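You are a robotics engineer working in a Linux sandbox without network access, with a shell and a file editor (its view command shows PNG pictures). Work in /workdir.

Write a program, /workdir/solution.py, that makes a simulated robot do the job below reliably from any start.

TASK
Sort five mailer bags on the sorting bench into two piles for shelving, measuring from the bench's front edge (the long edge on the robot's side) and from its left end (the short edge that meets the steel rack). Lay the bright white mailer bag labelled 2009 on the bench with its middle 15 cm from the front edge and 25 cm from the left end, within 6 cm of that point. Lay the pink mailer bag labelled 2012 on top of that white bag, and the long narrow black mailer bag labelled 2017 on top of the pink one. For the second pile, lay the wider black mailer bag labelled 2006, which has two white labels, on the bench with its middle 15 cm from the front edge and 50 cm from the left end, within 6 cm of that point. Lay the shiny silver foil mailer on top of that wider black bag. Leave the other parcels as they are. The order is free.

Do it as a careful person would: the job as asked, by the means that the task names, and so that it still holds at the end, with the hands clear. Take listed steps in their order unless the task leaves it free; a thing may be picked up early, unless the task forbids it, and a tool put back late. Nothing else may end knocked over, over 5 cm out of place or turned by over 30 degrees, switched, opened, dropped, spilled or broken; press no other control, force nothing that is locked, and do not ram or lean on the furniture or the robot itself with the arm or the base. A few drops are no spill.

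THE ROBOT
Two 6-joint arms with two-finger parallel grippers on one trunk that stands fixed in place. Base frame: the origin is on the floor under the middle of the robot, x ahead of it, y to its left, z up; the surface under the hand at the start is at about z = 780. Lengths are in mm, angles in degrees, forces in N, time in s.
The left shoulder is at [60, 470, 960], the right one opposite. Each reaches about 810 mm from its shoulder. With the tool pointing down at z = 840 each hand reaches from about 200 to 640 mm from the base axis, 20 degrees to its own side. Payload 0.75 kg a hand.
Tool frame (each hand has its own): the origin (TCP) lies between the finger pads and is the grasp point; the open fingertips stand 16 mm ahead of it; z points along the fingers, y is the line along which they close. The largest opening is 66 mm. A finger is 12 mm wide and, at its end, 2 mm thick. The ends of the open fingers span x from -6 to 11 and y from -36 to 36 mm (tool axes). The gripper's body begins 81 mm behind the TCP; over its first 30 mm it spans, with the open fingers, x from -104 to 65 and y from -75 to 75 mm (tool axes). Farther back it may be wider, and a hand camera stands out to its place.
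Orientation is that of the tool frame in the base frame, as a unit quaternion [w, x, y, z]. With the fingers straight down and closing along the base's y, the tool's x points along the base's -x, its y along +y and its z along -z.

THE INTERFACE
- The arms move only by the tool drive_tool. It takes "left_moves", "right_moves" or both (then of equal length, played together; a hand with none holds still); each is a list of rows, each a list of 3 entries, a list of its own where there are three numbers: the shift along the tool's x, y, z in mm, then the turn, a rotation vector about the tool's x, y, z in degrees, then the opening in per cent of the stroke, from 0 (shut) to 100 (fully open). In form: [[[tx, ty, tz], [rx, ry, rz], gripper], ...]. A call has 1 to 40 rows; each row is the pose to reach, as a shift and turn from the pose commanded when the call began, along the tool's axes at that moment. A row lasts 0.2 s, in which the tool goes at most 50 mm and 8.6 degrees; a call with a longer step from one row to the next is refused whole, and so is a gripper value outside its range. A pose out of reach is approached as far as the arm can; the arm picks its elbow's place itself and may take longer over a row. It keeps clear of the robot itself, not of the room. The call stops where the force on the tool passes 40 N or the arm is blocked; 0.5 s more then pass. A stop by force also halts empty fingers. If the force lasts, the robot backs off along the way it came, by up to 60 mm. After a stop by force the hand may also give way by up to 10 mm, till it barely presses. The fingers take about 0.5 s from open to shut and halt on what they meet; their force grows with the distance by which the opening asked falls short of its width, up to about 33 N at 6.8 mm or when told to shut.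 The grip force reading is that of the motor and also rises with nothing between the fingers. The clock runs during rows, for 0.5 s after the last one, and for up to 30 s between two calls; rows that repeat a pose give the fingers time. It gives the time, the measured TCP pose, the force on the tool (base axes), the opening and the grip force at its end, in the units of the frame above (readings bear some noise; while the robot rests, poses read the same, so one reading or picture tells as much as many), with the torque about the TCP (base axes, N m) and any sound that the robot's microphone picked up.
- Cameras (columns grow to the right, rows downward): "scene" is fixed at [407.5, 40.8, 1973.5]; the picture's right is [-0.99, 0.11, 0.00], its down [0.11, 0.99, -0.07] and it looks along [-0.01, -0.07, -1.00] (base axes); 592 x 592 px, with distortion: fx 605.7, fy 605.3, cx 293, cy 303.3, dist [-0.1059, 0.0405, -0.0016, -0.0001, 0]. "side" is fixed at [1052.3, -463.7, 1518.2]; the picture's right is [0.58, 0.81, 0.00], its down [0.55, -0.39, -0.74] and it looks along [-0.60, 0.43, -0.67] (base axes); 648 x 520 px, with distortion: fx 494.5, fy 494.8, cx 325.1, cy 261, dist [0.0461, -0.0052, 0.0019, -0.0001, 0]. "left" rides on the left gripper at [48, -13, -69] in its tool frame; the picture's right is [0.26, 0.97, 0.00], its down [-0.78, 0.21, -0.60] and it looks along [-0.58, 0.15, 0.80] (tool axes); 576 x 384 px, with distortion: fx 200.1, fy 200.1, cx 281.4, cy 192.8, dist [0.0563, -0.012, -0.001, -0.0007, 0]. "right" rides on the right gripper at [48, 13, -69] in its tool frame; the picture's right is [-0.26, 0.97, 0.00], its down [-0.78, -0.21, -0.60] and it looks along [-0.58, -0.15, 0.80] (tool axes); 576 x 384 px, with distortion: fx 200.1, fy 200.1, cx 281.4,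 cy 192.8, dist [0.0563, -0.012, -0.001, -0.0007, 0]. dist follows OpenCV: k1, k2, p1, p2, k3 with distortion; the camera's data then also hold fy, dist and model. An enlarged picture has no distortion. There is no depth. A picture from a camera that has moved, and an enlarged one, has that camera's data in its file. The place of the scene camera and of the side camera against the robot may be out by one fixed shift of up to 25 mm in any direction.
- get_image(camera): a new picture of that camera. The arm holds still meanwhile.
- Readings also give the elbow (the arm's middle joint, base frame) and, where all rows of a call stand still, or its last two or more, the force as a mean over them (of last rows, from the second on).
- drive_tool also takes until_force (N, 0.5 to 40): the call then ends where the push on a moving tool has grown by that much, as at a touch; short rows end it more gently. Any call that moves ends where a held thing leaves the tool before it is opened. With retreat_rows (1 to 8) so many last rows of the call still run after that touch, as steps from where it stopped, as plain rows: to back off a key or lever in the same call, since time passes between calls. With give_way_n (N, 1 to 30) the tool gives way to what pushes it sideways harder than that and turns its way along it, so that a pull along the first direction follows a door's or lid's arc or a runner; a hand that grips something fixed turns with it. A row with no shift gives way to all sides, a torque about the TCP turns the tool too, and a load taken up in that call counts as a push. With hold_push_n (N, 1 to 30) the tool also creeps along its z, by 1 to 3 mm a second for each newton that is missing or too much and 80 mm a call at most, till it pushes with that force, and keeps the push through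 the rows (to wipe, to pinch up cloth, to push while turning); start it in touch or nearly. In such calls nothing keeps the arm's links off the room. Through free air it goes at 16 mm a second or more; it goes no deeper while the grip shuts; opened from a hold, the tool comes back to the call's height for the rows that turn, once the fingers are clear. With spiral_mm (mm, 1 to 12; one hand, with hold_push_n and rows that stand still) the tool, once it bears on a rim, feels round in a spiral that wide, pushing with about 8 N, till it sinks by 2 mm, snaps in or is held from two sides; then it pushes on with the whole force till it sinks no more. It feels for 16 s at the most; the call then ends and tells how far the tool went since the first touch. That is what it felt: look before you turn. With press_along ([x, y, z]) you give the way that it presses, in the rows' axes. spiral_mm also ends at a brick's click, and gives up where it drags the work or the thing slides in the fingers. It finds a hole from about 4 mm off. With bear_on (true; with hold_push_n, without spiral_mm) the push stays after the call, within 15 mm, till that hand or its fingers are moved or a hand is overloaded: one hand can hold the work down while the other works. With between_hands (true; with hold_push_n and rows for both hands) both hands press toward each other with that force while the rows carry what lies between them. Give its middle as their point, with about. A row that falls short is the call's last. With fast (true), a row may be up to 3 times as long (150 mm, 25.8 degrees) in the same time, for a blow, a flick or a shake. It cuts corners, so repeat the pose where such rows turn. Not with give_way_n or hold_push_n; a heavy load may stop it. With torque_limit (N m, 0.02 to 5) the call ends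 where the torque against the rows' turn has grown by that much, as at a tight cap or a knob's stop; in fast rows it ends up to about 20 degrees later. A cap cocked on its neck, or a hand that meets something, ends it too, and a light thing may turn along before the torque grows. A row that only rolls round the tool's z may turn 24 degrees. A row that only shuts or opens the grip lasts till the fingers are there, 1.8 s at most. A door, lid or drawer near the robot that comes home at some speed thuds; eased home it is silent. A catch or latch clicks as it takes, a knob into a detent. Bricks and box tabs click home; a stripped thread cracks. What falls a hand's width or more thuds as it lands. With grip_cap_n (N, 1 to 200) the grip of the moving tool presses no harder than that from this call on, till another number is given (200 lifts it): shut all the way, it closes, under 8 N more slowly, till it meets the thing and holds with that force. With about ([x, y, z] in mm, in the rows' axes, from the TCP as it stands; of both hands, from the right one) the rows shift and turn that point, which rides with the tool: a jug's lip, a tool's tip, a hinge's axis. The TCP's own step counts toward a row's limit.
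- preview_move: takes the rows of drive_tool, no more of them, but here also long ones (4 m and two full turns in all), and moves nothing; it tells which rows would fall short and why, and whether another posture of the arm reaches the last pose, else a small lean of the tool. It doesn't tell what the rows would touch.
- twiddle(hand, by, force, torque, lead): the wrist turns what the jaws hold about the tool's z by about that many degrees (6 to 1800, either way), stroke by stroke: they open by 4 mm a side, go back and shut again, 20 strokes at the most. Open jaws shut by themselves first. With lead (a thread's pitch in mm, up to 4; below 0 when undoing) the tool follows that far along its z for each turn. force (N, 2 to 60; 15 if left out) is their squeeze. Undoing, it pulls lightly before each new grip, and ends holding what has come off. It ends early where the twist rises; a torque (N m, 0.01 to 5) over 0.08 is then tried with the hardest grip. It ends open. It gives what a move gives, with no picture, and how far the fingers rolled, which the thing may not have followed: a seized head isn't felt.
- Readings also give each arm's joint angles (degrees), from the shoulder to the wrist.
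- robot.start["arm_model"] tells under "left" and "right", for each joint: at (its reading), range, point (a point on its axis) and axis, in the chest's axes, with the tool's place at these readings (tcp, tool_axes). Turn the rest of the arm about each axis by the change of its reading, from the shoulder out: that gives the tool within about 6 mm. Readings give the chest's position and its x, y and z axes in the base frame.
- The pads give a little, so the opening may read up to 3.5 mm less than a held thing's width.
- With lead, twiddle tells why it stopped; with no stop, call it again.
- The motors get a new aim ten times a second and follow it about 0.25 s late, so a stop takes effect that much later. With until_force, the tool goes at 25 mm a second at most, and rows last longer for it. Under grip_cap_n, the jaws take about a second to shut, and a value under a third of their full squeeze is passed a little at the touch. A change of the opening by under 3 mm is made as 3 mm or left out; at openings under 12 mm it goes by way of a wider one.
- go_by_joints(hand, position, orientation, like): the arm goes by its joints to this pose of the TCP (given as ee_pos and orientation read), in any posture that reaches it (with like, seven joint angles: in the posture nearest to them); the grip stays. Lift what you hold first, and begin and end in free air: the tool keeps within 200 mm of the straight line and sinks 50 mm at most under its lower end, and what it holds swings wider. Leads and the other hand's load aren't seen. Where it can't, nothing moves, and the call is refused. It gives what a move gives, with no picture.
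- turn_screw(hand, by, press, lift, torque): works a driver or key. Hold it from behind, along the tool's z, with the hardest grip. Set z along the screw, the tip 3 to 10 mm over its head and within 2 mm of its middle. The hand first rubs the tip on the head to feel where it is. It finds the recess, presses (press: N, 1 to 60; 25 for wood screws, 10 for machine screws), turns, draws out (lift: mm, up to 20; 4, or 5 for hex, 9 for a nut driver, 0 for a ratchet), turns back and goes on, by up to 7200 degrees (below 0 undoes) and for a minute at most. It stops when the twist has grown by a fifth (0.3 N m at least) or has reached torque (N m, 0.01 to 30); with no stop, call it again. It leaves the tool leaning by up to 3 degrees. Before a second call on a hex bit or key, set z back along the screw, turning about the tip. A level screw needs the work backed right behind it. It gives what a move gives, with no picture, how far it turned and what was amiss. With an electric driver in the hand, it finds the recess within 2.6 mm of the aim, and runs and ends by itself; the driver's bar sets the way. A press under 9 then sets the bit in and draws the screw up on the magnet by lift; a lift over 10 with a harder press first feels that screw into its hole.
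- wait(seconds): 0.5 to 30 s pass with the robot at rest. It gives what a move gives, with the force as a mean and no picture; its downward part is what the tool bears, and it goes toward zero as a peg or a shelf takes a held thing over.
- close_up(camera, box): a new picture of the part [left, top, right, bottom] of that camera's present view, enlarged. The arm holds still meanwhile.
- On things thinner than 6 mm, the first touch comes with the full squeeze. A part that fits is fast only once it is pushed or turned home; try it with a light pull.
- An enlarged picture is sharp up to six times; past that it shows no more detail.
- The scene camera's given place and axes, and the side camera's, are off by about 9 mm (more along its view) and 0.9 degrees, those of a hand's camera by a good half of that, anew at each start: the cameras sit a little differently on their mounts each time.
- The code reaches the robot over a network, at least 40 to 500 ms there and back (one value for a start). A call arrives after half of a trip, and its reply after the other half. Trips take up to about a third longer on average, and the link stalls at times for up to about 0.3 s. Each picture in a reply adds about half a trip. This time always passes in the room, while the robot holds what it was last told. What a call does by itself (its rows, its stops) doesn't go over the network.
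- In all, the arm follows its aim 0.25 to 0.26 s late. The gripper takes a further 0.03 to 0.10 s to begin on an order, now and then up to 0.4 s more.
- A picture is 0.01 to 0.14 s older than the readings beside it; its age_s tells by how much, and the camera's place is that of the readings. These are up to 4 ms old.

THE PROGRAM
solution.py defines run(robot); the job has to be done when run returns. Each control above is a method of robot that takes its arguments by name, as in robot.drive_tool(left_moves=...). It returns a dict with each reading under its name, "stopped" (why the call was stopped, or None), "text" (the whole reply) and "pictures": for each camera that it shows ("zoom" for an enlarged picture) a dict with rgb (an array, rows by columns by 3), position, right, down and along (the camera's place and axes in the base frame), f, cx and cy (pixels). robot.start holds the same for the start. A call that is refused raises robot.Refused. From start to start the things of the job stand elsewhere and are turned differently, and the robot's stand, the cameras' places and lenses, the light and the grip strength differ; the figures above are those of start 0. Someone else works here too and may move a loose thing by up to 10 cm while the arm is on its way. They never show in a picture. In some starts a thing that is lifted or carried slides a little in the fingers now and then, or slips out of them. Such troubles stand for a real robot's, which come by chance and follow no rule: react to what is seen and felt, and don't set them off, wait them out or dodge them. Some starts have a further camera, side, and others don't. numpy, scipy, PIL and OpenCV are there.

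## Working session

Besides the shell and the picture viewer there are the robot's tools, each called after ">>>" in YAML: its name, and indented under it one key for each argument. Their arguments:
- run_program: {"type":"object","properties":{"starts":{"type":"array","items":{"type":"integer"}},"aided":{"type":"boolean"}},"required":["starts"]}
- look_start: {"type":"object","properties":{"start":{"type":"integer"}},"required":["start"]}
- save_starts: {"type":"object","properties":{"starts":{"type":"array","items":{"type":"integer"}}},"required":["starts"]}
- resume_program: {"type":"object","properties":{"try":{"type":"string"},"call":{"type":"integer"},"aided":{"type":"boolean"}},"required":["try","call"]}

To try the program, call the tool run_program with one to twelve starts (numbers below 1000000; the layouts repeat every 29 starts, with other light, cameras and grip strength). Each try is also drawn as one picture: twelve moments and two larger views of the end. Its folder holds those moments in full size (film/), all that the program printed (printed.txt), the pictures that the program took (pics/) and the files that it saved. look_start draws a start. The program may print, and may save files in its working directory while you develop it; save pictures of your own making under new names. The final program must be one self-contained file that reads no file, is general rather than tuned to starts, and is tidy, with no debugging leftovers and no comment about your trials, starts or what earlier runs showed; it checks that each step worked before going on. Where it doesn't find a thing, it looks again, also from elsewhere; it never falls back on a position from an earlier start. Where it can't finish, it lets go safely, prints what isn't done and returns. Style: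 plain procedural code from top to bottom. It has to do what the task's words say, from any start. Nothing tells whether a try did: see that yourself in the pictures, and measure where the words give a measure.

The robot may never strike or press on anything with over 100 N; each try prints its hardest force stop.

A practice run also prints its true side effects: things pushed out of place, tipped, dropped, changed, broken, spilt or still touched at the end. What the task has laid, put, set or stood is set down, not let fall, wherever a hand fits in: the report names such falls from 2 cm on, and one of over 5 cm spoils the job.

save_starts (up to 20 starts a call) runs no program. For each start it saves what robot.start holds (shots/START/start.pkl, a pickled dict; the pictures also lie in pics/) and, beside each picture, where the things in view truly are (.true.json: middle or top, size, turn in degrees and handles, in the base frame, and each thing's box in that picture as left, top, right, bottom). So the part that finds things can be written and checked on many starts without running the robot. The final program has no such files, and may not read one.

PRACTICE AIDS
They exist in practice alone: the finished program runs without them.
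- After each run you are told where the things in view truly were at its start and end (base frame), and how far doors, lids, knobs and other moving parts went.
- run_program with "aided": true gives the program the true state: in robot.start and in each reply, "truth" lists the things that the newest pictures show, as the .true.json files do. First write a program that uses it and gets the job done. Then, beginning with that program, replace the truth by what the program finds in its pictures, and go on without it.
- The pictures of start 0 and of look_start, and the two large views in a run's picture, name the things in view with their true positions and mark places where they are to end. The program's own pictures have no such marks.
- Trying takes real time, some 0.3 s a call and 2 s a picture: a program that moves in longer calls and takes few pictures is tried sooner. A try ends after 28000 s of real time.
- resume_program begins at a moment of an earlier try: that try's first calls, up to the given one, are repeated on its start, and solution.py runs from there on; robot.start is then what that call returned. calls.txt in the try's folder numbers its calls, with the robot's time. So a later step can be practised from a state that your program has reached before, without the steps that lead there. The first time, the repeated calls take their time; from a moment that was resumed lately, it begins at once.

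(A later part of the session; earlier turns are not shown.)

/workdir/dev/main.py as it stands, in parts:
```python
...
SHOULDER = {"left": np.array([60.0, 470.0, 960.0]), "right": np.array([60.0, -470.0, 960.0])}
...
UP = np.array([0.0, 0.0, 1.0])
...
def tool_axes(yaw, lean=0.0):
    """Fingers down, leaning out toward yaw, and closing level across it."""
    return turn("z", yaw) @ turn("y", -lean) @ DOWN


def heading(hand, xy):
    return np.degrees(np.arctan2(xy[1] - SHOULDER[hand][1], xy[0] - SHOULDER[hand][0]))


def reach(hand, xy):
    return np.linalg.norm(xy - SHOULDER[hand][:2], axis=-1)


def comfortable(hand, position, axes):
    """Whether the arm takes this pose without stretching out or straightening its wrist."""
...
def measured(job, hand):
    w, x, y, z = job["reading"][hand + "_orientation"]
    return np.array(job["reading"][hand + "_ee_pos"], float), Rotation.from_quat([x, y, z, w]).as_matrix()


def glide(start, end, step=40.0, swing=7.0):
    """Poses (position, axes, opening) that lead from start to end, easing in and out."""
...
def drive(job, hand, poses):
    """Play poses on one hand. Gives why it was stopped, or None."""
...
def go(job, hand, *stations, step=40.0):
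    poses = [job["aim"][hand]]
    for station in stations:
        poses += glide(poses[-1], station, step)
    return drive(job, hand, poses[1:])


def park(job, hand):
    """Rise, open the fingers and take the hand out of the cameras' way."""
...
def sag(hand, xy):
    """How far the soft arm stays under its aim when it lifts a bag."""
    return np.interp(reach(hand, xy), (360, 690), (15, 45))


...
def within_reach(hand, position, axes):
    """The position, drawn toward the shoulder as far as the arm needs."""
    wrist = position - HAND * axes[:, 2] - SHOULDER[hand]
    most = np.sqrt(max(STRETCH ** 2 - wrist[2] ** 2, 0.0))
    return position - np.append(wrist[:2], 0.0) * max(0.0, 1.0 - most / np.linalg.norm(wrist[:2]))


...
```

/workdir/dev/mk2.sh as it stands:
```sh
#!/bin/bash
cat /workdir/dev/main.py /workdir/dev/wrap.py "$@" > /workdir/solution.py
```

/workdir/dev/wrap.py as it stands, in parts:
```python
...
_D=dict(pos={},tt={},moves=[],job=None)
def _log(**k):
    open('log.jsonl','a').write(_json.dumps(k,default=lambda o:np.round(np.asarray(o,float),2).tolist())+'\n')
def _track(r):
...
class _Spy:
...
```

View /workdir/runs/010_start0/film.png

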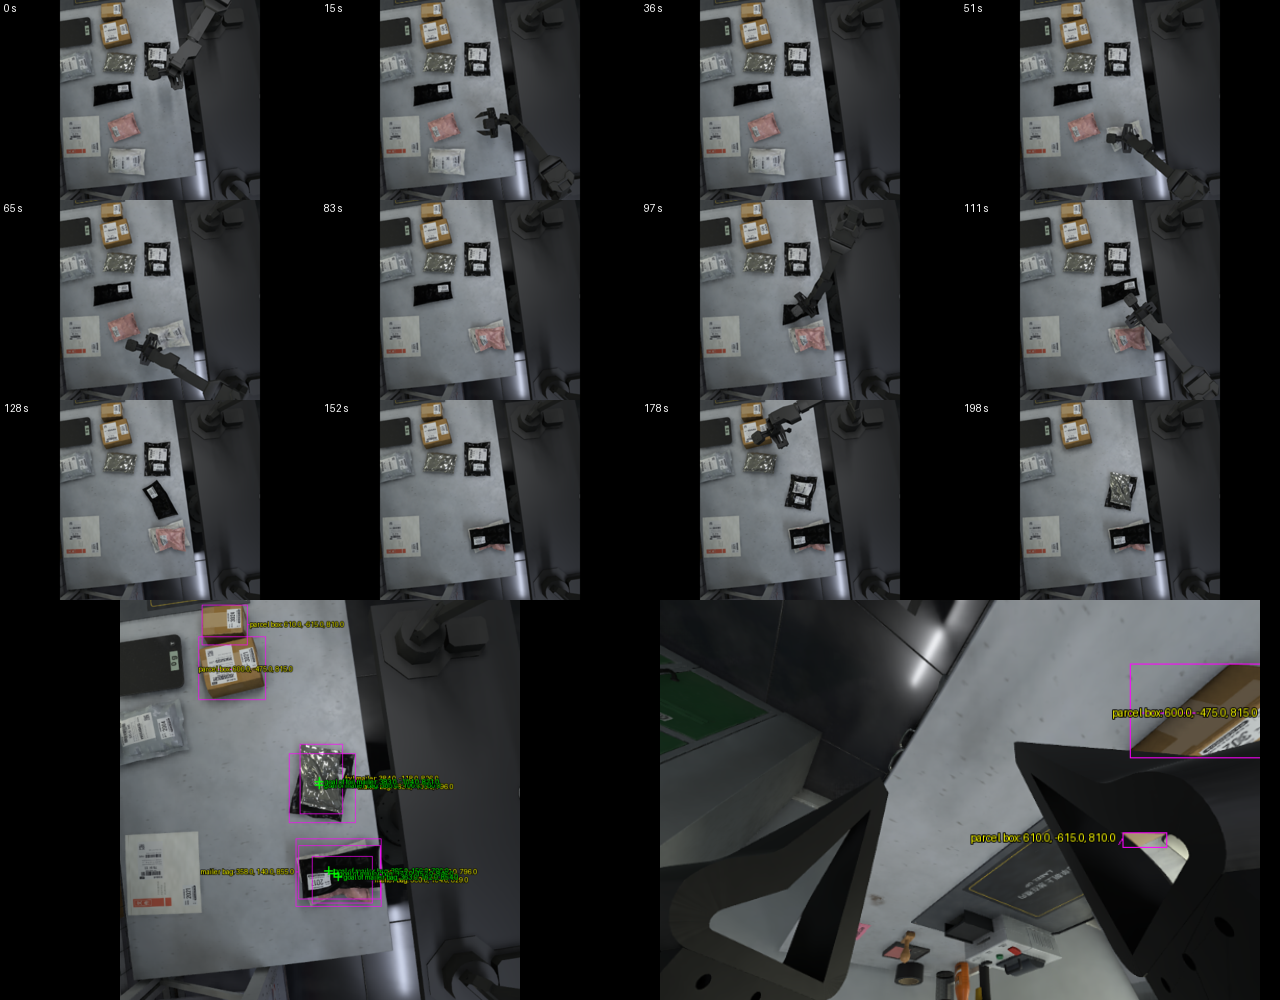

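```bash
cd /workdir; cat > dev/mv.py <<'E'
import sys,json,glob,re,numpy as np
R=lambda v:','.join(f'{x:.0f}' for x in v)
fold=lambda a:(a+90)%180-90
only=sys.argv[2].split(',') if len(sys.argv)>2 and sys.argv[2] else None
mx=int(sys.argv[3]) if len(sys.argv)>3 else 99
for d in sorted(glob.glob(sys.argv[1])):
    E=[json.loads(l) for l in open(d+'/log.jsonl')]; k=0; print(d)
    for i,e in enumerate(E):
        if e['ev']=='survey' and not (e['args'] and e['args'][0]): S=e
        if e['ev']=='plan' and e['plan']:
            k+=1
            if k>mx or (only and e['name'] not in only): continue
            j=next((m for m in range(i,len(E)) if E[m]['ev']=='moved'),len(E)); D=[x for x in E[i:j] if x['ev']=='drive']; p=e['plan']
            nx=next((x for x in E[j:] if x['ev']=='survey'),None)
            b=S['bags'][e['name']]; t0=np.array(S['true'].get(e['name'],[0,0,0]))
            o=f"  {e['name']:5s}{e['hand'][0].upper()} lv{b['level']:.0f}>{e['level']:.0f} ln{p['lean']:2d} rel{fold(p['yaw']-b['angle']):4.0f} sp{p['spin']:4.0f} "
            c=[m for m,x in enumerate(D) if x['g']==0]
            if c:
                P=D[c[0]-1]; C=D[c[-1]]
                o+=f"press z{P['p'][2]-780:3.0f} F{P['F'][2]:3.0f}{'!' if P['stop'] else ' '} "+(f"off {R(np.array(P['p'][:2])-P['bag']['centre'][:2]):8s} mv{np.linalg.norm(np.array(P['bag']['centre'][:2])-t0[:2]):3.0f} " if P['bag'] else '')+f"| dt{C['t']-P['t']:.1f} op{C['op']:4.1f} z{C['p'][2]-780:3.0f} F{C['F'][2]:3.0f} "
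                if C['stop']: o+=f"STOP {re.search(r'row (\d+)',C['stop']).group(1)}/{C['rows']} {'slip' if 'held' in C['stop'] else 'force'} "
                if C['bag']: o+=f"bag {R(np.array(C['bag']['centre'])-C['p'])} "
            else: o+='no pinch '
            if nx and e['name'] in nx['true']: t=nx['true'][e['name']]; o+=f"| end {R(np.array(t[:2])-e['goal'])} z{t[2]-780:.0f}"
            print(o)
E
python3 dev/mv.py 'runs/010_*' '' 9
```

```text
runs/010_start0
  whiteL lv0>0 ln 9 rel -10 sp  10 press z 26 F 18  off 6,2      mv  5 | dt6.0 op 6.2 z 28 F 13 bag -8,1,-8 | end -21,5 z18
  pink L lv0>42 ln30 rel -39 sp  -6 press z 22 F 17  off -0,9     mv  4 | dt6.0 op 6.2 z 64 F  8 bag -2,-2,-6 | end -15,14 z57
  long R lv0>0 ln33 rel  27 sp   0 press z 21 F 16  off 5,-5     mv  3 | dt5.6 op 6.2 z 23 F 11 bag -12,4,-4 | end -17,-102 z17
  long L lv0>75 ln27 rel -70 sp -12 press z 24 F 17  off 3,-7     mv  4 | dt5.8 op 0.0 z133 F -1 STOP 19/21 slip bag 28,-212,-116 | end 25,-211 z17
  long L lv0>75 ln15 rel   9 sp  60 press z 21 F 16  off 12,-4    mv  1 | dt6.7 op 1.1 z 99 F 10 bag -6,-6,-17 | end -10,-16 z75
  wide R lv0>0 ln 0 rel -59 sp   4 press z 20 F 24  off 9,-2     mv  4 | dt5.2 op 2.4 z 27 F 12 bag -3,4,-8 | end -12,-1 z16
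  foil R lv0>34 ln 0 rel  30 sp  88 press z 20 F 17  off 10,-4    mv  4 | dt7.2 op 1.4 z 56 F  9 bag -2,-6,-10 | end -6,-12 z46
runs/010_start1
  whiteL lv0>0 ln12 rel -21 sp   8 press z 29 F 20  off -7,4     mv  3 | dt5.7 op 6.5 z 28 F 14 bag 14,4,-11 | end 9,11 z16
  pink R lv0>42 ln33 rel  30 sp -12 press z 24 F 18  off -12,1    mv  6 | dt6.2 op 2.5 z 66 F 10 bag 16,-6,-13 | end -1,-13 z54
  long R lv0>75 ln27 rel  15 sp  -8 press z 25 F 17  off 5,10     mv  6 | dt7.4 op 0.7 z 97 F 10 bag 1,-12,-13 | end -8,-25 z76
  wide R lv0>0 ln 0 rel -75 sp   6 press z 22 F 25  off 6,-4     mv  3 | dt5.5 op 2.2 z 26 F 14 bag -2,-5,-8 | end -9,-8 z15
  foil R lv0>34 ln 0 rel  10 sp  64 press z 20 F 18  off 4,-1     mv  4 | dt8.7 op 0.4 z 58 F 10 bag -1,-0,-12 | end -7,-10 z45
  foil R lv0>0 ln 0 rel -32 sp   0 press z 25 F 31  off 4,-8     mv  4 | dt5.1 op 8.6 z 23 F 10 bag -2,11,2 | end -3,7 z15
  wide R lv113>0 ln 9 rel  65 sp   8 press z 93 F  5  off -10,249  mv  0 | dt5.1 op 0.0 z180 F -0 STOP 11/21 slip bag 11,-135,-167 | end -10,-7 z13
  long L lv38>75 ln 6 rel -54 sp   0 press z 46 F 12  off -9,22    mv 14 | dt5.8 op 1.4 z 98 F  7 bag 2,-21,-26 | end -31,-55 z39
  long L lv67>75 ln 0 rel -54 sp   4 press z 63 F  9  off -3,10    mv  3 | dt4.9 op 4.0 z 92 F  8 bag 5,-8,-17 | end -4,-24 z62
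runs/010_start19
  whiteL lv0>0 ln 0 rel  11 sp   6 press z 21 F 18  off 39,13    mv 54 | dt7.2 op 2.9 z 28 F 14 bag -35,-13,-10 | end -36,-53 z16
  whiteL lv0>0 ln 0 rel -64 sp -10 press z 26 F 24  off -2,-11   mv  4 | dt4.7 op 1.3 z 31 F 17 bag -8,14,-16 | end -17,18 z15
  pink L lv0>42 ln27 rel  57 sp -84 press z 20 F 18  off -0,-3    mv  2 | dt7.5 op 6.8 z 61 F  7 bag 7,-3,-4 | end 3,2 z52
  long R lv0>0 ln33 rel  33 sp   2 press z 29 F 19  off 1,-6     mv  4 | dt5.9 op 1.7 z 32 F 16 bag 7,-4,-14 | end -4,-9 z16
  long L lv0>75 ln 6 rel -62 sp   4 press z 22 F 20  off -2,-8    mv  3 | dt4.6 op 0.0 z142 F -5 STOP 10/18 slip bag 20,-3,-122 | end 25,-146 z20
  long L lv0>75 ln 3 rel  15 sp  80 press z 20 F 18  off -4,-6    mv  1 | dt4.7 op 0.0 z138 F  1 STOP 10/26 slip bag -2,-5,-119 | end 4,-134 z19
  long L lv0>75 ln 0 rel  10 sp  68 press z 20 F 18  off -4,-8    mv  2 | dt7.1 op 4.0 z 98 F  7 bag -13,-0,-10 | end -18,6 z82
  wide R lv0>0 ln 0 rel -55 sp   8 press z 21 F 26  off 4,-5     mv  3 | dt5.9 op 0.9 z 29 F 16 bag -6,-1,-12 | end -6,-12 z15
  foil R lv0>34 ln 0 rel  20 sp  80 press z 20 F 21  off 1,-7     mv  4 | dt7.5 op 1.3 z 57 F  9 bag -2,-1,-12 | end -3,-7 z44
runs/010_start24
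  whiteL lv0>0 ln 0 rel  15 sp  18 press z 23 F 21  off 1,-20    mv  4 | dt5.1 op 0.0 z 96 F -1 STOP 10/21 slip bag 20,46,-80 | end 199,173 z17
  whiteL lv0>0 ln 0 rel  11 sp   6 press z 20 F 22  off -2,-10   mv  2 | dt6.5 op 3.0 z 28 F 19 bag -4,6,-5 | end -9,7 z17
  pink L lv0>42 ln12 rel -49 sp  -8 press z 20 F 17  off -23,-50  mv 50 | dt6.5 op 1.4 z 65 F  8 bag 22,26,-7 | end 25,46 z54
  pink L lv0>0 ln 0 rel -27 sp   0 press z 27 F 31  off -2,-9    mv  2 | dt5.1 op 7.8 z 25 F 11 bag 3,4,3 | end -3,4 z17
  whiteL lv0>0 ln33 rel  49 sp-106 press z 23 F  2! off 352,-18  mv  0 | dt6.7 op 0.0 z 30 F  5 bag -58,140,-14 | end -9,195 z16
  whiteL lv0>0 ln 0 rel -56 sp -10 press z 22 F 25  off -3,-14   mv  3 | dt4.4 op 0.0 z 92 F  0 STOP 8/14 slip bag 3,11,-76 | end -5,17 z16
  whiteL lv0>0 ln 0 rel -32 sp  14 press z 20 F 23  off 1,-10    mv  1 | dt5.4 op 0.3 z 96 F -1 STOP 13/15 slip bag -21,13,-80 | end -21,14 z16
  whiteL lv0>0 ln 0 rel -34 sp  14 press z 20 F 22  off -3,-14   mv  1 | dt5.2 op 5.7 z 26 F 16 bag -6,15,-10 | end -4,24 z17
  pink L lv0>42 ln 0 rel   2 sp  28 press z 18 F 18  off -4,-10   mv  2 | dt6.1 op 7.6 z 64 F  8 bag 6,6,-10 | end 3,9 z55
runs/010_start28
  whiteL lv0>0 ln 0 rel  -5 sp  10 press z 26 F 20  off 1,-8     mv  4 | dt6.5 op 2.9 z 28 F 15 bag -2,11,-10 | end -8,16 z16
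  pink L lv0>42 ln21 rel  53 sp -84 press z 23 F 16  off -3,-10   mv  6 | dt7.1 op 3.6 z 65 F  6 bag 6,-0,-5 | end 9,2 z55
  long R lv0>0 ln30 rel  34 sp   0 press z 22 F 17  off -2,1     mv  5 | dt5.3 op 1.4 z 31 F 16 bag 3,-4,-13 | end -2,-2 z17
  long L lv0>75 ln 3 rel -66 sp   0 press z 22 F 18  off 1,3      mv  3 | dt6.3 op 0.0 z 98 F  2 STOP 18/18 slip bag -3,-7,-14 | end -11,-16 z77
  long L lv75>75 ln 0 rel -59 sp  -4 press z 76 F 14  off 5,4      mv  3 | dt4.7 op 1.8 z 98 F  6 bag -8,-4,-22 | end -15,-8 z72
  wide R lv0>0 ln 0 rel -54 sp  -4 press z 22 F 24  off 2,8      mv  4 | dt5.1 op 2.7 z 28 F 17 bag -6,-8,-9 | end -9,-17 z16
  foil R lv0>34 ln 9 rel  29 sp  92 press z 21 F 18  off -6,-3    mv  4 | dt7.7 op 5.8 z 56 F  6 bag -1,8,-7 | end -6,0 z48
runs/010_start3
  whiteL lv0>0 ln 6 rel   1 sp   8 press z 26 F 20  off 3,-4     mv  5 | dt6.4 op 2.4 z 31 F 17 bag -1,4,-9 | end -9,12 z17
  pink L lv0>42 ln33 rel -67 sp -24 press z 27 F 18  off -6,-7    mv  6 | dt9.6 op 3.8 z 65 F 10 bag 5,2,-11 | end 3,7 z55
  long R lv0>0 ln21 rel  30 sp   0 press z 25 F 17  off -4,-1    mv  6 | dt5.2 op 9.4 z 28 F 14 bag 8,-11,-8 | end -7,-6 z18
  long L lv0>75 ln 3 rel -65 sp  -8 press z 24 F 22  off -4,1     mv  4 | dt6.1 op 2.1 z 97 F  7 bag -7,-6,-7 | end -4,-2 z82
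  wide R lv0>0 ln 0 rel -54 sp   6 press z 21 F 24  off -7,-1    mv  2 | dt5.5 op 0.0 z 34 F  2 STOP 15/15 slip bag 1,-8,-19 | end 5,-22 z15
  wide R lv0>0 ln 0 rel -24 sp  18 press z 22 F 23  off -6,2     mv  2 | dt5.2 op 1.8 z 28 F 15 bag 0,-1,-12 | end 1,-6 z15
  foil R lv0>34 ln 0 rel  27 sp -68 press z 20 F 18  off -6,-3    mv  2 | dt6.8 op 2.8 z 57 F  9 bag 2,-11,-12 | end 4,-8 z46
runs/010_start5
  whiteL lv0>0 ln 6 rel -18 sp   2 press z 25 F 20  off 8,6      mv  5 | dt6.4 op 8.7 z 25 F 13 bag -4,-3,-4 | end -14,2 z18
  pink L lv0>42 ln30 rel  37 sp  76 press z 22 F 17  off -2,14    mv  4 | dt6.9 op 7.8 z 63 F  8 bag 11,-3,-7 | end -4,-7 z59
  long R lv0>0 ln27 rel  30 sp   0 press z 23 F 15  off 11,6     mv  6 | dt5.9 op 2.1 z 27 F 12 bag -16,-9,-8 | end -25,-14 z17
  long L lv0>75 ln 0 rel -68 sp -12 press z 22 F 20  off 5,9      mv  4 | dt5.4 op 0.0 z 95 F -3 STOP 8/18 slip bag 10,-22,-79 | end 21,-159 z16
  long L lv0>75 ln 0 rel -63 sp  -8 press z 22 F 19  off 6,8      mv  2 | dt5.7 op 0.5 z100 F 10 bag 6,-6,-17 | end 10,-5 z76
  wide R lv0>0 ln 0 rel  34 sp   6 press z 22 F 23  off 13,2     mv  4 | dt5.7 op 1.2 z 26 F 13 bag -4,-6,-8 | end -5,-12 z15
  foil R lv0>34 ln 0 rel  20 sp  16 press z 20 F 18  off 5,1      mv  5 | dt6.7 op 1.4 z 57 F  8 bag -4,7,-5 | end -7,-2 z50
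runs/010_start8
  whiteL lv0>0 ln 0 rel   6 sp   2 press z 26 F 21  off 5,-1     mv  4 | dt5.4 op 2.9 z 31 F 20 bag -10,2,-9 | end -9,-4 z18
  pink L lv0>42 ln30 rel -63 sp -20 press z 19 F  2! off 8,77     mv 64 | dt4.7 op 0.0 z 72 F  6 bag 236,-148,-58 | end 225,-130 z14
  pink L lv0>0 ln33 rel -41 sp   0 press z 20 F 16  off -14,16   mv  4 | dt5.4 op 7.7 z 23 F  9 bag 15,-7,-6 | end -13,11 z15
  pink L lv0>42 ln 0 rel -26 sp  -4 press z 21 F 18  off 6,-1     mv  2 | dt5.6 op 7.4 z 66 F  8 bag -7,1,-11 | end -15,2 z54
  long R lv0>0 ln27 rel  12 sp -18 press z 26 F 16  off 2,-3     mv  4 | dt5.8 op 3.5 z 30 F 13 bag 0,-4,-10 | end -5,-6 z17
  long L lv0>75 ln 3 rel -61 sp -16 press z 24 F 19  off -1,-1    mv  4 | dt5.4 op 0.0 z140 F  1 STOP 13/18 slip bag -7,-46,-109 | end -6,-98 z31
  long L lv6>75 ln 0 rel -36 sp   8 press z 22 F 18  off -4,6     mv  3 | dt5.2 op10.2 z 97 F  8 bag 6,-4,-12 | end -1,3 z82
  wide R lv0>0 ln 0 rel -59 sp   4 press z 21 F 22  off 3,1      mv  1 | dt5.2 op 0.0 z 29 F 17 bag -8,-7,-12 | end -10,-14 z15
  wide R lv0>0 ln 0 rel -74 sp -32 press z 22 F 22  off 2,2      mv  1 | dt5.5 op 0.0 z 44 F  2 STOP 14/15 slip bag -2,-11,-28 | end -3,-13 z15
```

```bash
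cd /workdir; cat > dev/x1.py <<'E'


def run(robot):
    import random
    rnd=random.Random(int(abs(robot.start['pictures']['scene']['position'][0])*100))
    _track(robot.start); robot=_Spy(robot)
    job=dict(robot=robot,reading=robot.start,aim={})
    for h in SHOULDER: job['aim'][h]=(*measured(job,h),100)
    for h in SHOULDER: park(job,h)
    robot.get_image(camera='scene')
    YAW={'white':83,'pink':103,'long':0,'wide':87,'foil':0}
    def pose(n):
        t=_D['tt'][n]
        if 'corners' in t:
            c=np.array(t['corners'],float); e1=(c[1]-c[0]+c[2]-c[3])/2; e2=(c[2]-c[1]+c[3]-c[0])/2
            if np.linalg.norm(e1)<np.linalg.norm(e2): e1,e2=e2,e1
            return np.array(t['centre'][:2]),np.degrees(np.arctan2(e1[1],e1[0]))
        return np.array(t['centre'][:2]),t['yaw']+YAW[n]
    c0=_D['c0']; nsl=0; nn=0
    for name,h,home,reps in [('wide','right',c0+[150,-700],8),('long','right',c0+[170,-470],9),('white','left',c0+[170,-180],8)]:
        _D['cur']=name
        for rep in range(reps):
            at,ang=pose(name); hd=heading(h,at)
            V=dict(rel=rnd.choice([0,90]),close=rnd.choice(['slow','quick']),deep=rnd.choice([0,6]))
            yaw=hd+fold(ang+V['rel']-hd); lean=0
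            if not comfortable(h,np.append(at,790),tool_axes(yaw,0)) or (name=='white' and at[0]>c0[0]+280):
                yaw=hd if name!='white' else hd/3; V['rel']=abs(fold(yaw-ang)); V['first']=1
                if name=='white': at=np.array([at[0],min(at[1],c0[1]-100)])
                lean=next((l for l in range(0,46,3) if comfortable(h,np.append(at,790),tool_axes(yaw,l))),42)
            axes=tool_axes(yaw,lean); tip=-16*axes[2,2]
            sink=np.interp(reach(h,at),(330,560),(4,9))+V['deep']
            pressed=np.append(at,780+tip-sink); above=(within_reach(h,np.append(at,780+tip+90),axes),axes,100)
            if rep==0: go(job,h,(within_reach(h,np.append(at,970),axes),axes,100))
            go(job,h,above)
            if np.linalg.norm(pose(name)[0]-at)>45: continue
            st=drive(job,h,glide(above,(pressed,axes,100),20.)); z0=measured(job,h)[0][2]-780-tip; F0=job['reading'][h+'_contact_force'][2]; t0=job['reading']['time']
            if st:
                _log(ev='x',name=name,V=V,force=1); park(job,h); go(job,h,(within_reach(h,np.append(at,970),axes),axes,100)); continue
            if V['close']=='slow': poses=[(pressed+0.3*(r%2)*UP,axes,0) for r in range(3)]
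            else: poses=[(pressed+axes[:,0]*[1,1,0]*d,axes,0) for d in(2.5,0,2.5,0,2.5)]
            up=lambda xy:(within_reach(h,np.append(xy,780+tip+100+sag(h,xy)),axes),axes,0)
            low=(np.append(home,780+tip+6),axes,0)
            poses+=glide(poses[-1],up(at))+glide(up(at),up(home+[0,60]))+glide(up(home+[0,60]),up(home+[0,-40]))+glide(up(home+[0,-40]),up(home))+glide(up(home),low,30.)
            st=drive(job,h,poses); nn+=1; nsl+=bool(st)
            p=measured(job,h)[0]; b1=pose(name)[0]
            rec=dict(ev='x',name=name,V=V,z0=z0,F0=F0,dt=job['reading']['time']-t0,rows=len(poses),stop=st,op=job['reading'][h+'_opening'],gf=job['reading'][h+'_grip_force'],lag=p-low[0],hd=heading(h,home),rep=rep)
            position,axes,_=job['aim'][h]; o=rnd.choice([40,60,100])
            poses=[(position+0.3*(r%2)*UP,axes,o) for r in range(3)]
            drive(job,h,poses+glide(poses[-1],(np.append(position[:2],880),axes,o),25.))
            _log(**rec,o=o,drag=pose(name)[0]-b1)
            if st:
                x,y,z,w=Rotation.from_matrix(axes).as_quat(); P=job['aim'][h][0]
                try: job['reading']=robot.go_by_joints(hand=h,position=P.tolist(),orientation=[w,x,y,z],like=list(job['reading'][h+'_joint angles']))
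                except robot.Refused: pass
        park(job,h)
    print(nsl,'of',nn)
E
dev/mk2.sh dev/x1.py
```

```text
(no output)
```

>>> run_program:
  starts: [0,2,3,5,8,12,16,19,24,28]
  aided: true

```text
start 0: the program ran to its end; ended at 349 s after 125 calls; force stops 0; side effects: mailer was dropped, not set down; mailer bag was let fall 5 cm into its place; picture: runs/011_start0/film.png
truly, at the start (base frame, mm): mailer bag middle [625.0, 263.0, 807.0], turned 90.0 degrees; sorting bench front top [365.0, -450.0, 780.0], turned -90.0 degrees; mailer bag middle [618.0, 68.0, 800.0], turned -90.0 degrees; mailer bag middle [665.0, -131.0, 805.0], turned -179.0 degrees; mailer bag middle [379.0, -301.0, 803.0], turned 0.0 degrees; foil mailer middle [599.0, -306.0, 799.0], turned -10.0 degrees; parcel box middle [740.0, 680.0, 1179.0], turned -92.0 degrees
truly, at the end (base frame, mm): mailer bag middle [427.0, 226.0, 796.0]; sorting bench front top [365.0, -450.0, 780.0], turned -90.0 degrees; mailer bag middle [618.0, 68.0, 800.0], turned -90.0 degrees; mailer bag middle [397.0, -69.0, 796.0]; mailer bag middle [383.0, -302.0, 796.0]; foil mailer middle [599.0, -306.0, 799.0], turned -10.0 degrees; parcel box middle [610.0, -615.0, 810.0], turned -94.0 degrees; parcel box middle [600.0, -475.0, 815.0], turned -84.0 degrees
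11 of 25

start 2: the program crashed; ended at 262 s after 93 calls; force stops 2, the hardest at 48 N; side effects: mailer is still touched; mailer was dropped, not set down; mailer was dropped, not set down; mailer bag was let fall 9 cm into its place; mailer bag was let fall 7 cm into its place; picture: runs/011_start2/film.png
truly, at the start (base frame, mm): mailer bag middle [580.0, 355.0, 807.0], turned 93.0 degrees; sorting bench front top [315.0, -400.0, 780.0], turned -90.0 degrees; mailer bag middle [568.0, 118.0, 800.0], turned -90.0 degrees; mailer bag middle [553.0, -57.0, 805.0], turned -175.0 degrees; mailer bag middle [329.0, -251.0, 803.0], turned 0.0 degrees; foil mailer middle [585.0, -238.0, 799.0], turned -174.0 degrees; parcel box middle [690.0, 730.0, 1179.0], turned -92.0 degrees
truly, at the end (base frame, mm): mailer bag middle [580.0, 355.0, 807.0], turned 93.0 degrees; sorting bench front top [315.0, -400.0, 780.0], turned -90.0 degrees; mailer bag middle [568.0, 118.0, 800.0], turned -90.0 degrees; mailer bag middle [351.0, -25.0, 796.0]; mailer bag middle [296.0, -272.0, 796.0]; foil mailer middle [585.0, -238.0, 799.0], turned -174.0 degrees; parcel box middle [560.0, -565.0, 810.0], turned -94.0 degrees; parcel box middle [690.0, 730.0, 1179.0], turned -92.0 degrees; parcel box middle [550.0, -425.0, 815.0], turned -84.0 degrees
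truly, parts that move: flat kitchen scale tare button slides from 0 (shut) to 2 (open) mm: -0 at the start, -0 to -0 on the way, -0 at the end
Traceback (most recent call last):
  File "solution.py", line 778, in run
    st=drive(job,h,glide(above,(pressed,axes,100),20.)); z0=measured(job,h)[0][2]-780-tip; F0=job['reading'][h+'_contact_force'][2]; t0=job['reading']['time']
  File "solution.py", line 143, in drive
    job["reading"] = job["robot"].drive_tool(**{hand + "_moves": rows})
                     ~~~~~~~~~~~~~~~~~~~~~~~^^^^^^^^^^^^^^^^^^^^^^^^^^^
  File "solution.py", line 710, in g
    o=f(**kw); _track(o); _D['t']=o.get('time',_D.get('t'))
Refused: row 1 steps farther than a row can; nothing moved

start 3: the program crashed; ended at 252 s after 91 calls; force stops 3, the hardest at 54 N; side effects: mailer was dropped, not set down; mailer bag was let fall 7 cm into its place; picture: runs/011_start3/film.png
truly, at the start (base frame, mm): mailer bag middle [622.0, 278.0, 807.0], turned -90.0 degrees; sorting bench front top [365.0, -450.0, 780.0], turned -90.0 degrees; mailer bag middle [633.0, 82.0, 800.0], turned 99.0 degrees; mailer bag middle [616.0, -124.0, 805.0], turned 0.0 degrees; mailer bag middle [379.0, -301.0, 803.0], turned 0.0 degrees; foil mailer middle [602.0, -302.0, 799.0], turned 174.0 degrees; parcel box middle [600.0, -475.0, 815.0], turned -84.0 degrees; parcel box middle [740.0, 680.0, 1179.0], turned -92.0 degrees
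truly, at the end (base frame, mm): mailer bag middle [622.0, 278.0, 807.0], turned -90.0 degrees; sorting bench front top [365.0, -450.0, 780.0], turned -90.0 degrees; mailer bag middle [633.0, 82.0, 800.0], turned 99.0 degrees; mailer bag middle [343.0, -99.0, 796.0]; mailer bag middle [398.0, -305.0, 795.0]; foil mailer middle [604.0, -305.0, 799.0], turned 177.0 degrees; parcel box middle [610.0, -615.0, 810.0], turned -94.0 degrees; parcel box middle [600.0, -475.0, 815.0], turned -84.0 degrees; parcel box middle [740.0, 680.0, 1179.0], turned -92.0 degrees
Traceback (most recent call last):
  File "solution.py", line 778, in run
    st=drive(job,h,glide(above,(pressed,axes,100),20.)); z0=measured(job,h)[0][2]-780-tip; F0=job['reading'][h+'_contact_force'][2]; t0=job['reading']['time']
  File "solution.py", line 143, in drive
    job["reading"] = job["robot"].drive_tool(**{hand + "_moves": rows})
                     ~~~~~~~~~~~~~~~~~~~~~~~^^^^^^^^^^^^^^^^^^^^^^^^^^^
  File "solution.py", line 710, in g
    o=f(**kw); _track(o); _D['t']=o.get('time',_D.get('t'))
Refused: row 1 steps farther than a row can; nothing moved

start 5: the program ran to its end; ended at 372 s after 126 calls; force stops 0; side effects: mailer was dropped, not set down; mailer was dropped, not set down; mailer bag was let fall 4 cm into its place; mailer bag was let fall 6 cm into its place; mailer bag was let fall 6 cm into its place; picture: runs/011_start5/film.png
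truly, at the start (base frame, mm): mailer bag middle [620.0, 258.0, 807.0], turned -85.0 degrees; sorting bench front top [365.0, -450.0, 780.0], turned -90.0 degrees; mailer bag middle [613.0, 42.0, 800.0], turned 0.0 degrees; mailer bag middle [616.0, -124.0, 805.0], turned 0.0 degrees; mailer bag middle [370.0, -307.0, 803.0], turned 89.0 degrees; foil mailer middle [601.0, -290.0, 799.0], turned 0.0 degrees; parcel box middle [740.0, 680.0, 1179.0], turned -92.0 degrees
truly, at the end (base frame, mm): mailer bag middle [376.0, 213.0, 795.0]; sorting bench front top [365.0, -450.0, 780.0], turned -90.0 degrees; mailer bag middle [613.0, 42.0, 800.0], turned 0.0 degrees; mailer bag middle [405.0, -86.0, 796.0]; mailer bag middle [385.0, -307.0, 796.0]; foil mailer middle [601.0, -290.0, 799.0], turned 0.0 degrees; parcel box middle [610.0, -615.0, 810.0], turned -94.0 degrees; parcel box middle [600.0, -475.0, 815.0], turned -84.0 degrees
truly, parts that move: flat kitchen scale tare button slides from 0 (shut) to 2 (open) mm: -0 at the start, -0 to -0 on the way, -0 at the end
12 of 25

start 8: the program crashed; ended at 278 s after 90 calls; force stops 2, the hardest at 85 N; side effects: mailer was dropped, not set down; mailer was dropped, not set down; mailer bag was let fall 9 cm into its place; mailer bag was let fall 5 cm into its place; picture: runs/011_start8/film.png
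truly, at the start (base frame, mm): mailer bag middle [592.0, 309.0, 807.0], turned 99.0 degrees; sorting bench front top [365.0, -450.0, 780.0], turned -90.0 degrees; mailer bag middle [631.0, 58.0, 800.0], turned -87.0 degrees; mailer bag middle [643.0, -129.0, 805.0], turned -164.0 degrees; mailer bag middle [391.0, -300.0, 803.0], turned -178.0 degrees; foil mailer middle [601.0, -290.0, 799.0], turned 0.0 degrees; parcel box middle [600.0, -475.0, 815.0], turned -84.0 degrees; parcel box middle [740.0, 680.0, 1179.0], turned -92.0 degrees
truly, at the end (base frame, mm): mailer bag middle [592.0, 309.0, 807.0], turned 99.0 degrees; sorting bench front top [365.0, -450.0, 780.0], turned -90.0 degrees; mailer bag middle [631.0, 58.0, 800.0], turned -87.0 degrees; mailer bag middle [394.0, -82.0, 796.0]; mailer bag middle [381.0, -297.0, 794.0]; foil mailer middle [601.0, -290.0, 799.0], turned 0.0 degrees; parcel box middle [610.0, -615.0, 810.0], turned -94.0 degrees; parcel box middle [600.0, -475.0, 815.0], turned -84.0 degrees; parcel box middle [740.0, 680.0, 1179.0], turned -92.0 degrees
Traceback (most recent call last):
  File "solution.py", line 778, in run
    st=drive(job,h,glide(above,(pressed,axes,100),20.)); z0=measured(job,h)[0][2]-780-tip; F0=job['reading'][h+'_contact_force'][2]; t0=job['reading']['time']
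  File "solution.py", line 143, in drive
    job["reading"] = job["robot"].drive_tool(**{hand + "_moves": rows})
                     ~~~~~~~~~~~~~~~~~~~~~~~^^^^^^^^^^^^^^^^^^^^^^^^^^^
  File "solution.py", line 710, in g
    o=f(**kw); _track(o); _D['t']=o.get('time',_D.get('t'))
Refused: row 1 steps farther than a row can; nothing moved

start 12: the program crashed; ended at 227 s after 91 calls; force stops 3, the hardest at 52 N; side effects: mailer was dropped, not set down; mailer was dropped, not set down; mailer bag was let fall 6 cm into its place; mailer bag was let fall 7 cm into its place; picture: runs/011_start12/film.png
truly, at the start (base frame, mm): mailer bag middle [616.0, 297.0, 807.0], turned 87.0 degrees; sorting bench front top [365.0, -450.0, 780.0], turned -90.0 degrees; mailer bag middle [618.0, 68.0, 800.0], turned -90.0 degrees; mailer bag middle [561.0, -108.0, 805.0], turned -176.0 degrees; mailer bag middle [379.0, -301.0, 803.0], turned 0.0 degrees; foil mailer middle [601.0, -290.0, 799.0], turned 0.0 degrees; parcel box middle [740.0, 680.0, 1179.0], turned -92.0 degrees
truly, at the end (base frame, mm): mailer bag middle [616.0, 297.0, 807.0], turned 87.0 degrees; sorting bench front top [365.0, -450.0, 780.0], turned -90.0 degrees; mailer bag middle [618.0, 68.0, 800.0], turned -90.0 degrees; mailer bag middle [368.0, -32.0, 796.0]; mailer bag middle [313.0, -307.0, 796.0]; foil mailer middle [604.0, -291.0, 799.0], turned 0.0 degrees; parcel box middle [610.0, -615.0, 810.0], turned -94.0 degrees; parcel box middle [740.0, 680.0, 1179.0], turned -92.0 degrees; parcel box middle [600.0, -475.0, 815.0], turned -84.0 degrees
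Traceback (most recent call last):
  File "solution.py", line 778, in run
    st=drive(job,h,glide(above,(pressed,axes,100),20.)); z0=measured(job,h)[0][2]-780-tip; F0=job['reading'][h+'_contact_force'][2]; t0=job['reading']['time']
  File "solution.py", line 143, in drive
    job["reading"] = job["robot"].drive_tool(**{hand + "_moves": rows})
                     ~~~~~~~~~~~~~~~~~~~~~~~^^^^^^^^^^^^^^^^^^^^^^^^^^^
  File "solution.py", line 710, in g
    o=f(**kw); _track(o); _D['t']=o.get('time',_D.get('t'))
Refused: row 1 steps farther than a row can; nothing moved

start 16: the program crashed; ended at 265 s after 94 calls; force stops 6, the hardest at 48 N; side effects: mailer was dropped, not set down; mailer bag was let fall 4 cm into its place; mailer bag was let fall 6 cm into its place; picture: runs/011_start16/film.png
truly, at the start (base frame, mm): mailer bag middle [572.0, 278.0, 807.0], turned -90.0 degrees; sorting bench front top [315.0, -450.0, 780.0], turned -90.0 degrees; mailer bag middle [568.0, 68.0, 800.0], turned -90.0 degrees; mailer bag middle [583.0, -126.0, 805.0], turned -172.0 degrees; mailer bag middle [329.0, -301.0, 803.0], turned 0.0 degrees; foil mailer middle [562.0, -282.0, 799.0], turned 1.0 degrees; parcel box middle [690.0, 680.0, 1179.0], turned -92.0 degrees
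truly, at the end (base frame, mm): mailer bag middle [572.0, 278.0, 807.0], turned -90.0 degrees; sorting bench front top [315.0, -450.0, 780.0], turned -90.0 degrees; mailer bag middle [568.0, 68.0, 800.0], turned -90.0 degrees; mailer bag middle [345.0, -68.0, 795.0]; mailer bag middle [336.0, -333.0, 795.0]; foil mailer middle [562.0, -282.0, 799.0], turned 1.0 degrees; parcel box middle [560.0, -615.0, 810.0], turned -94.0 degrees; parcel box middle [550.0, -475.0, 815.0], turned -84.0 degrees; parcel box middle [690.0, 680.0, 1179.0], turned -92.0 degrees
Traceback (most recent call last):
  File "solution.py", line 778, in run
    st=drive(job,h,glide(above,(pressed,axes,100),20.)); z0=measured(job,h)[0][2]-780-tip; F0=job['reading'][h+'_contact_force'][2]; t0=job['reading']['time']
  File "solution.py", line 143, in drive
    job["reading"] = job["robot"].drive_tool(**{hand + "_moves": rows})
                     ~~~~~~~~~~~~~~~~~~~~~~~^^^^^^^^^^^^^^^^^^^^^^^^^^^
  File "solution.py", line 710, in g
    o=f(**kw); _track(o); _D['t']=o.get('time',_D.get('t'))
Refused: row 1 steps farther than a row can; nothing moved

start 19: the program crashed; ended at 247 s after 81 calls; force stops 2, the hardest at 57 N; side effects: mailer was dropped, not set down; mailer bag was let fall 7 cm into its place; picture: runs/011_start19/film.png
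truly, at the start (base frame, mm): mailer bag middle [618.0, 323.0, 807.0], turned -86.0 degrees; sorting bench front top [365.0, -450.0, 780.0], turned -90.0 degrees; mailer bag middle [630.0, 105.0, 800.0], turned -13.0 degrees; mailer bag middle [650.0, -108.0, 805.0], turned 176.0 degrees; mailer bag middle [379.0, -301.0, 803.0], turned 0.0 degrees; foil mailer middle [601.0, -290.0, 799.0], turned 0.0 degrees; parcel box middle [740.0, 680.0, 1179.0], turned -92.0 degrees
truly, at the end (base frame, mm): mailer bag middle [618.0, 323.0, 807.0], turned -86.0 degrees; sorting bench front top [365.0, -450.0, 780.0], turned -90.0 degrees; mailer bag middle [630.0, 105.0, 800.0], turned -13.0 degrees; mailer bag middle [347.0, -30.0, 796.0]; mailer bag middle [378.0, -303.0, 795.0]; foil mailer middle [601.0, -290.0, 799.0], turned 0.0 degrees; parcel box middle [610.0, -615.0, 810.0], turned -94.0 degrees; parcel box middle [740.0, 680.0, 1179.0], turned -92.0 degrees; parcel box middle [600.0, -475.0, 815.0], turned -84.0 degrees
Traceback (most recent call last):
  File "solution.py", line 778, in run
    st=drive(job,h,glide(above,(pressed,axes,100),20.)); z0=measured(job,h)[0][2]-780-tip; F0=job['reading'][h+'_contact_force'][2]; t0=job['reading']['time']
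  File "solution.py", line 143, in drive
    job["reading"] = job["robot"].drive_tool(**{hand + "_moves": rows})
                     ~~~~~~~~~~~~~~~~~~~~~~~^^^^^^^^^^^^^^^^^^^^^^^^^^^
  File "solution.py", line 710, in g
    o=f(**kw); _track(o); _D['t']=o.get('time',_D.get('t'))
Refused: row 1 steps farther than a row can; nothing moved

start 24: the program crashed; ended at 255 s after 92 calls; force stops 4, the hardest at 49 N; side effects: mailer was dropped, not set down; mailer bag was let fall 5 cm into its place; picture: runs/011_start24/film.png
truly, at the start (base frame, mm): mailer bag middle [576.0, 367.0, 807.0], turned 81.0 degrees; sorting bench front top [315.0, -400.0, 780.0], turned -90.0 degrees; mailer bag middle [568.0, 118.0, 800.0], turned -90.0 degrees; mailer bag middle [592.0, -67.0, 805.0], turned 174.0 degrees; mailer bag middle [331.0, -198.0, 803.0], turned -7.0 degrees; foil mailer middle [585.0, -222.0, 799.0], turned -175.0 degrees; parcel box middle [550.0, -425.0, 815.0], turned -84.0 degrees
truly, at the end (base frame, mm): mailer bag middle [576.0, 367.0, 807.0], turned 81.0 degrees; sorting bench front top [315.0, -400.0, 780.0], turned -90.0 degrees; mailer bag middle [568.0, 118.0, 800.0], turned -90.0 degrees; mailer bag middle [350.0, -24.0, 797.0]; mailer bag middle [325.0, -267.0, 796.0]; foil mailer middle [585.0, -222.0, 799.0], turned -175.0 degrees; parcel box middle [560.0, -565.0, 810.0], turned -94.0 degrees; parcel box middle [690.0, 730.0, 1179.0], turned -92.0 degrees; parcel box middle [550.0, -425.0, 815.0], turned -84.0 degrees
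truly, parts that move: flat kitchen scale tare button slides from 0 (shut) to 2 (open) mm: -0 at the start, -0 to -0 on the way, -0 at the end
Traceback (most recent call last):
  File "solution.py", line 778, in run
    st=drive(job,h,glide(above,(pressed,axes,100),20.)); z0=measured(job,h)[0][2]-780-tip; F0=job['reading'][h+'_contact_force'][2]; t0=job['reading']['time']
  File "solution.py", line 143, in drive
    job["reading"] = job["robot"].drive_tool(**{hand + "_moves": rows})
                     ~~~~~~~~~~~~~~~~~~~~~~~^^^^^^^^^^^^^^^^^^^^^^^^^^^
  File "solution.py", line 710, in g
    o=f(**kw); _track(o); _D['t']=o.get('time',_D.get('t'))
Refused: row 1 steps farther than a row can; nothing moved

start 28: the program crashed; ended at 250 s after 92 calls; force stops 2, the hardest at 84 N; side effects: mailer was dropped, not set down; mailer was dropped, not set down; mailer bag was let fall 7 cm into its place; mailer bag was let fall 10 cm into its place; picture: runs/011_start28/film.png
truly, at the start (base frame, mm): mailer bag middle [622.0, 328.0, 807.0], turned -90.0 degrees; sorting bench front top [365.0, -400.0, 780.0], turned -90.0 degrees; mailer bag middle [604.0, 123.0, 800.0], turned 171.0 degrees; mailer bag middle [616.0, -74.0, 805.0], turned 0.0 degrees; mailer bag middle [376.0, -208.0, 803.0], turned 12.0 degrees; foil mailer middle [633.0, -229.0, 799.0], turned -1.0 degrees
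truly, at the end (base frame, mm): mailer bag middle [622.0, 328.0, 807.0], turned -90.0 degrees; sorting bench front top [365.0, -400.0, 780.0], turned -90.0 degrees; mailer bag middle [604.0, 123.0, 800.0], turned 171.0 degrees; mailer bag middle [404.0, -26.0, 796.0]; mailer bag middle [384.0, -251.0, 796.0]; foil mailer middle [633.0, -229.0, 799.0], turned -1.0 degrees; parcel box middle [610.0, -565.0, 810.0], turned -94.0 degrees; parcel box middle [740.0, 730.0, 1179.0], turned -92.0 degrees
Traceback (most recent call last):
  File "solution.py", line 778, in run
    st=drive(job,h,glide(above,(pressed,axes,100),20.)); z0=measured(job,h)[0][2]-780-tip; F0=job['reading'][h+'_contact_force'][2]; t0=job['reading']['time']
  File "solution.py", line 143, in drive
    job["reading"] = job["robot"].drive_tool(**{hand + "_moves": rows})
                     ~~~~~~~~~~~~~~~~~~~~~~~^^^^^^^^^^^^^^^^^^^^^^^^^^^
  File "solution.py", line 710, in g
    o=f(**kw); _track(o); _D['t']=o.get('time',_D.get('t'))
Refused: row 1 steps farther than a row can; nothing moved
```

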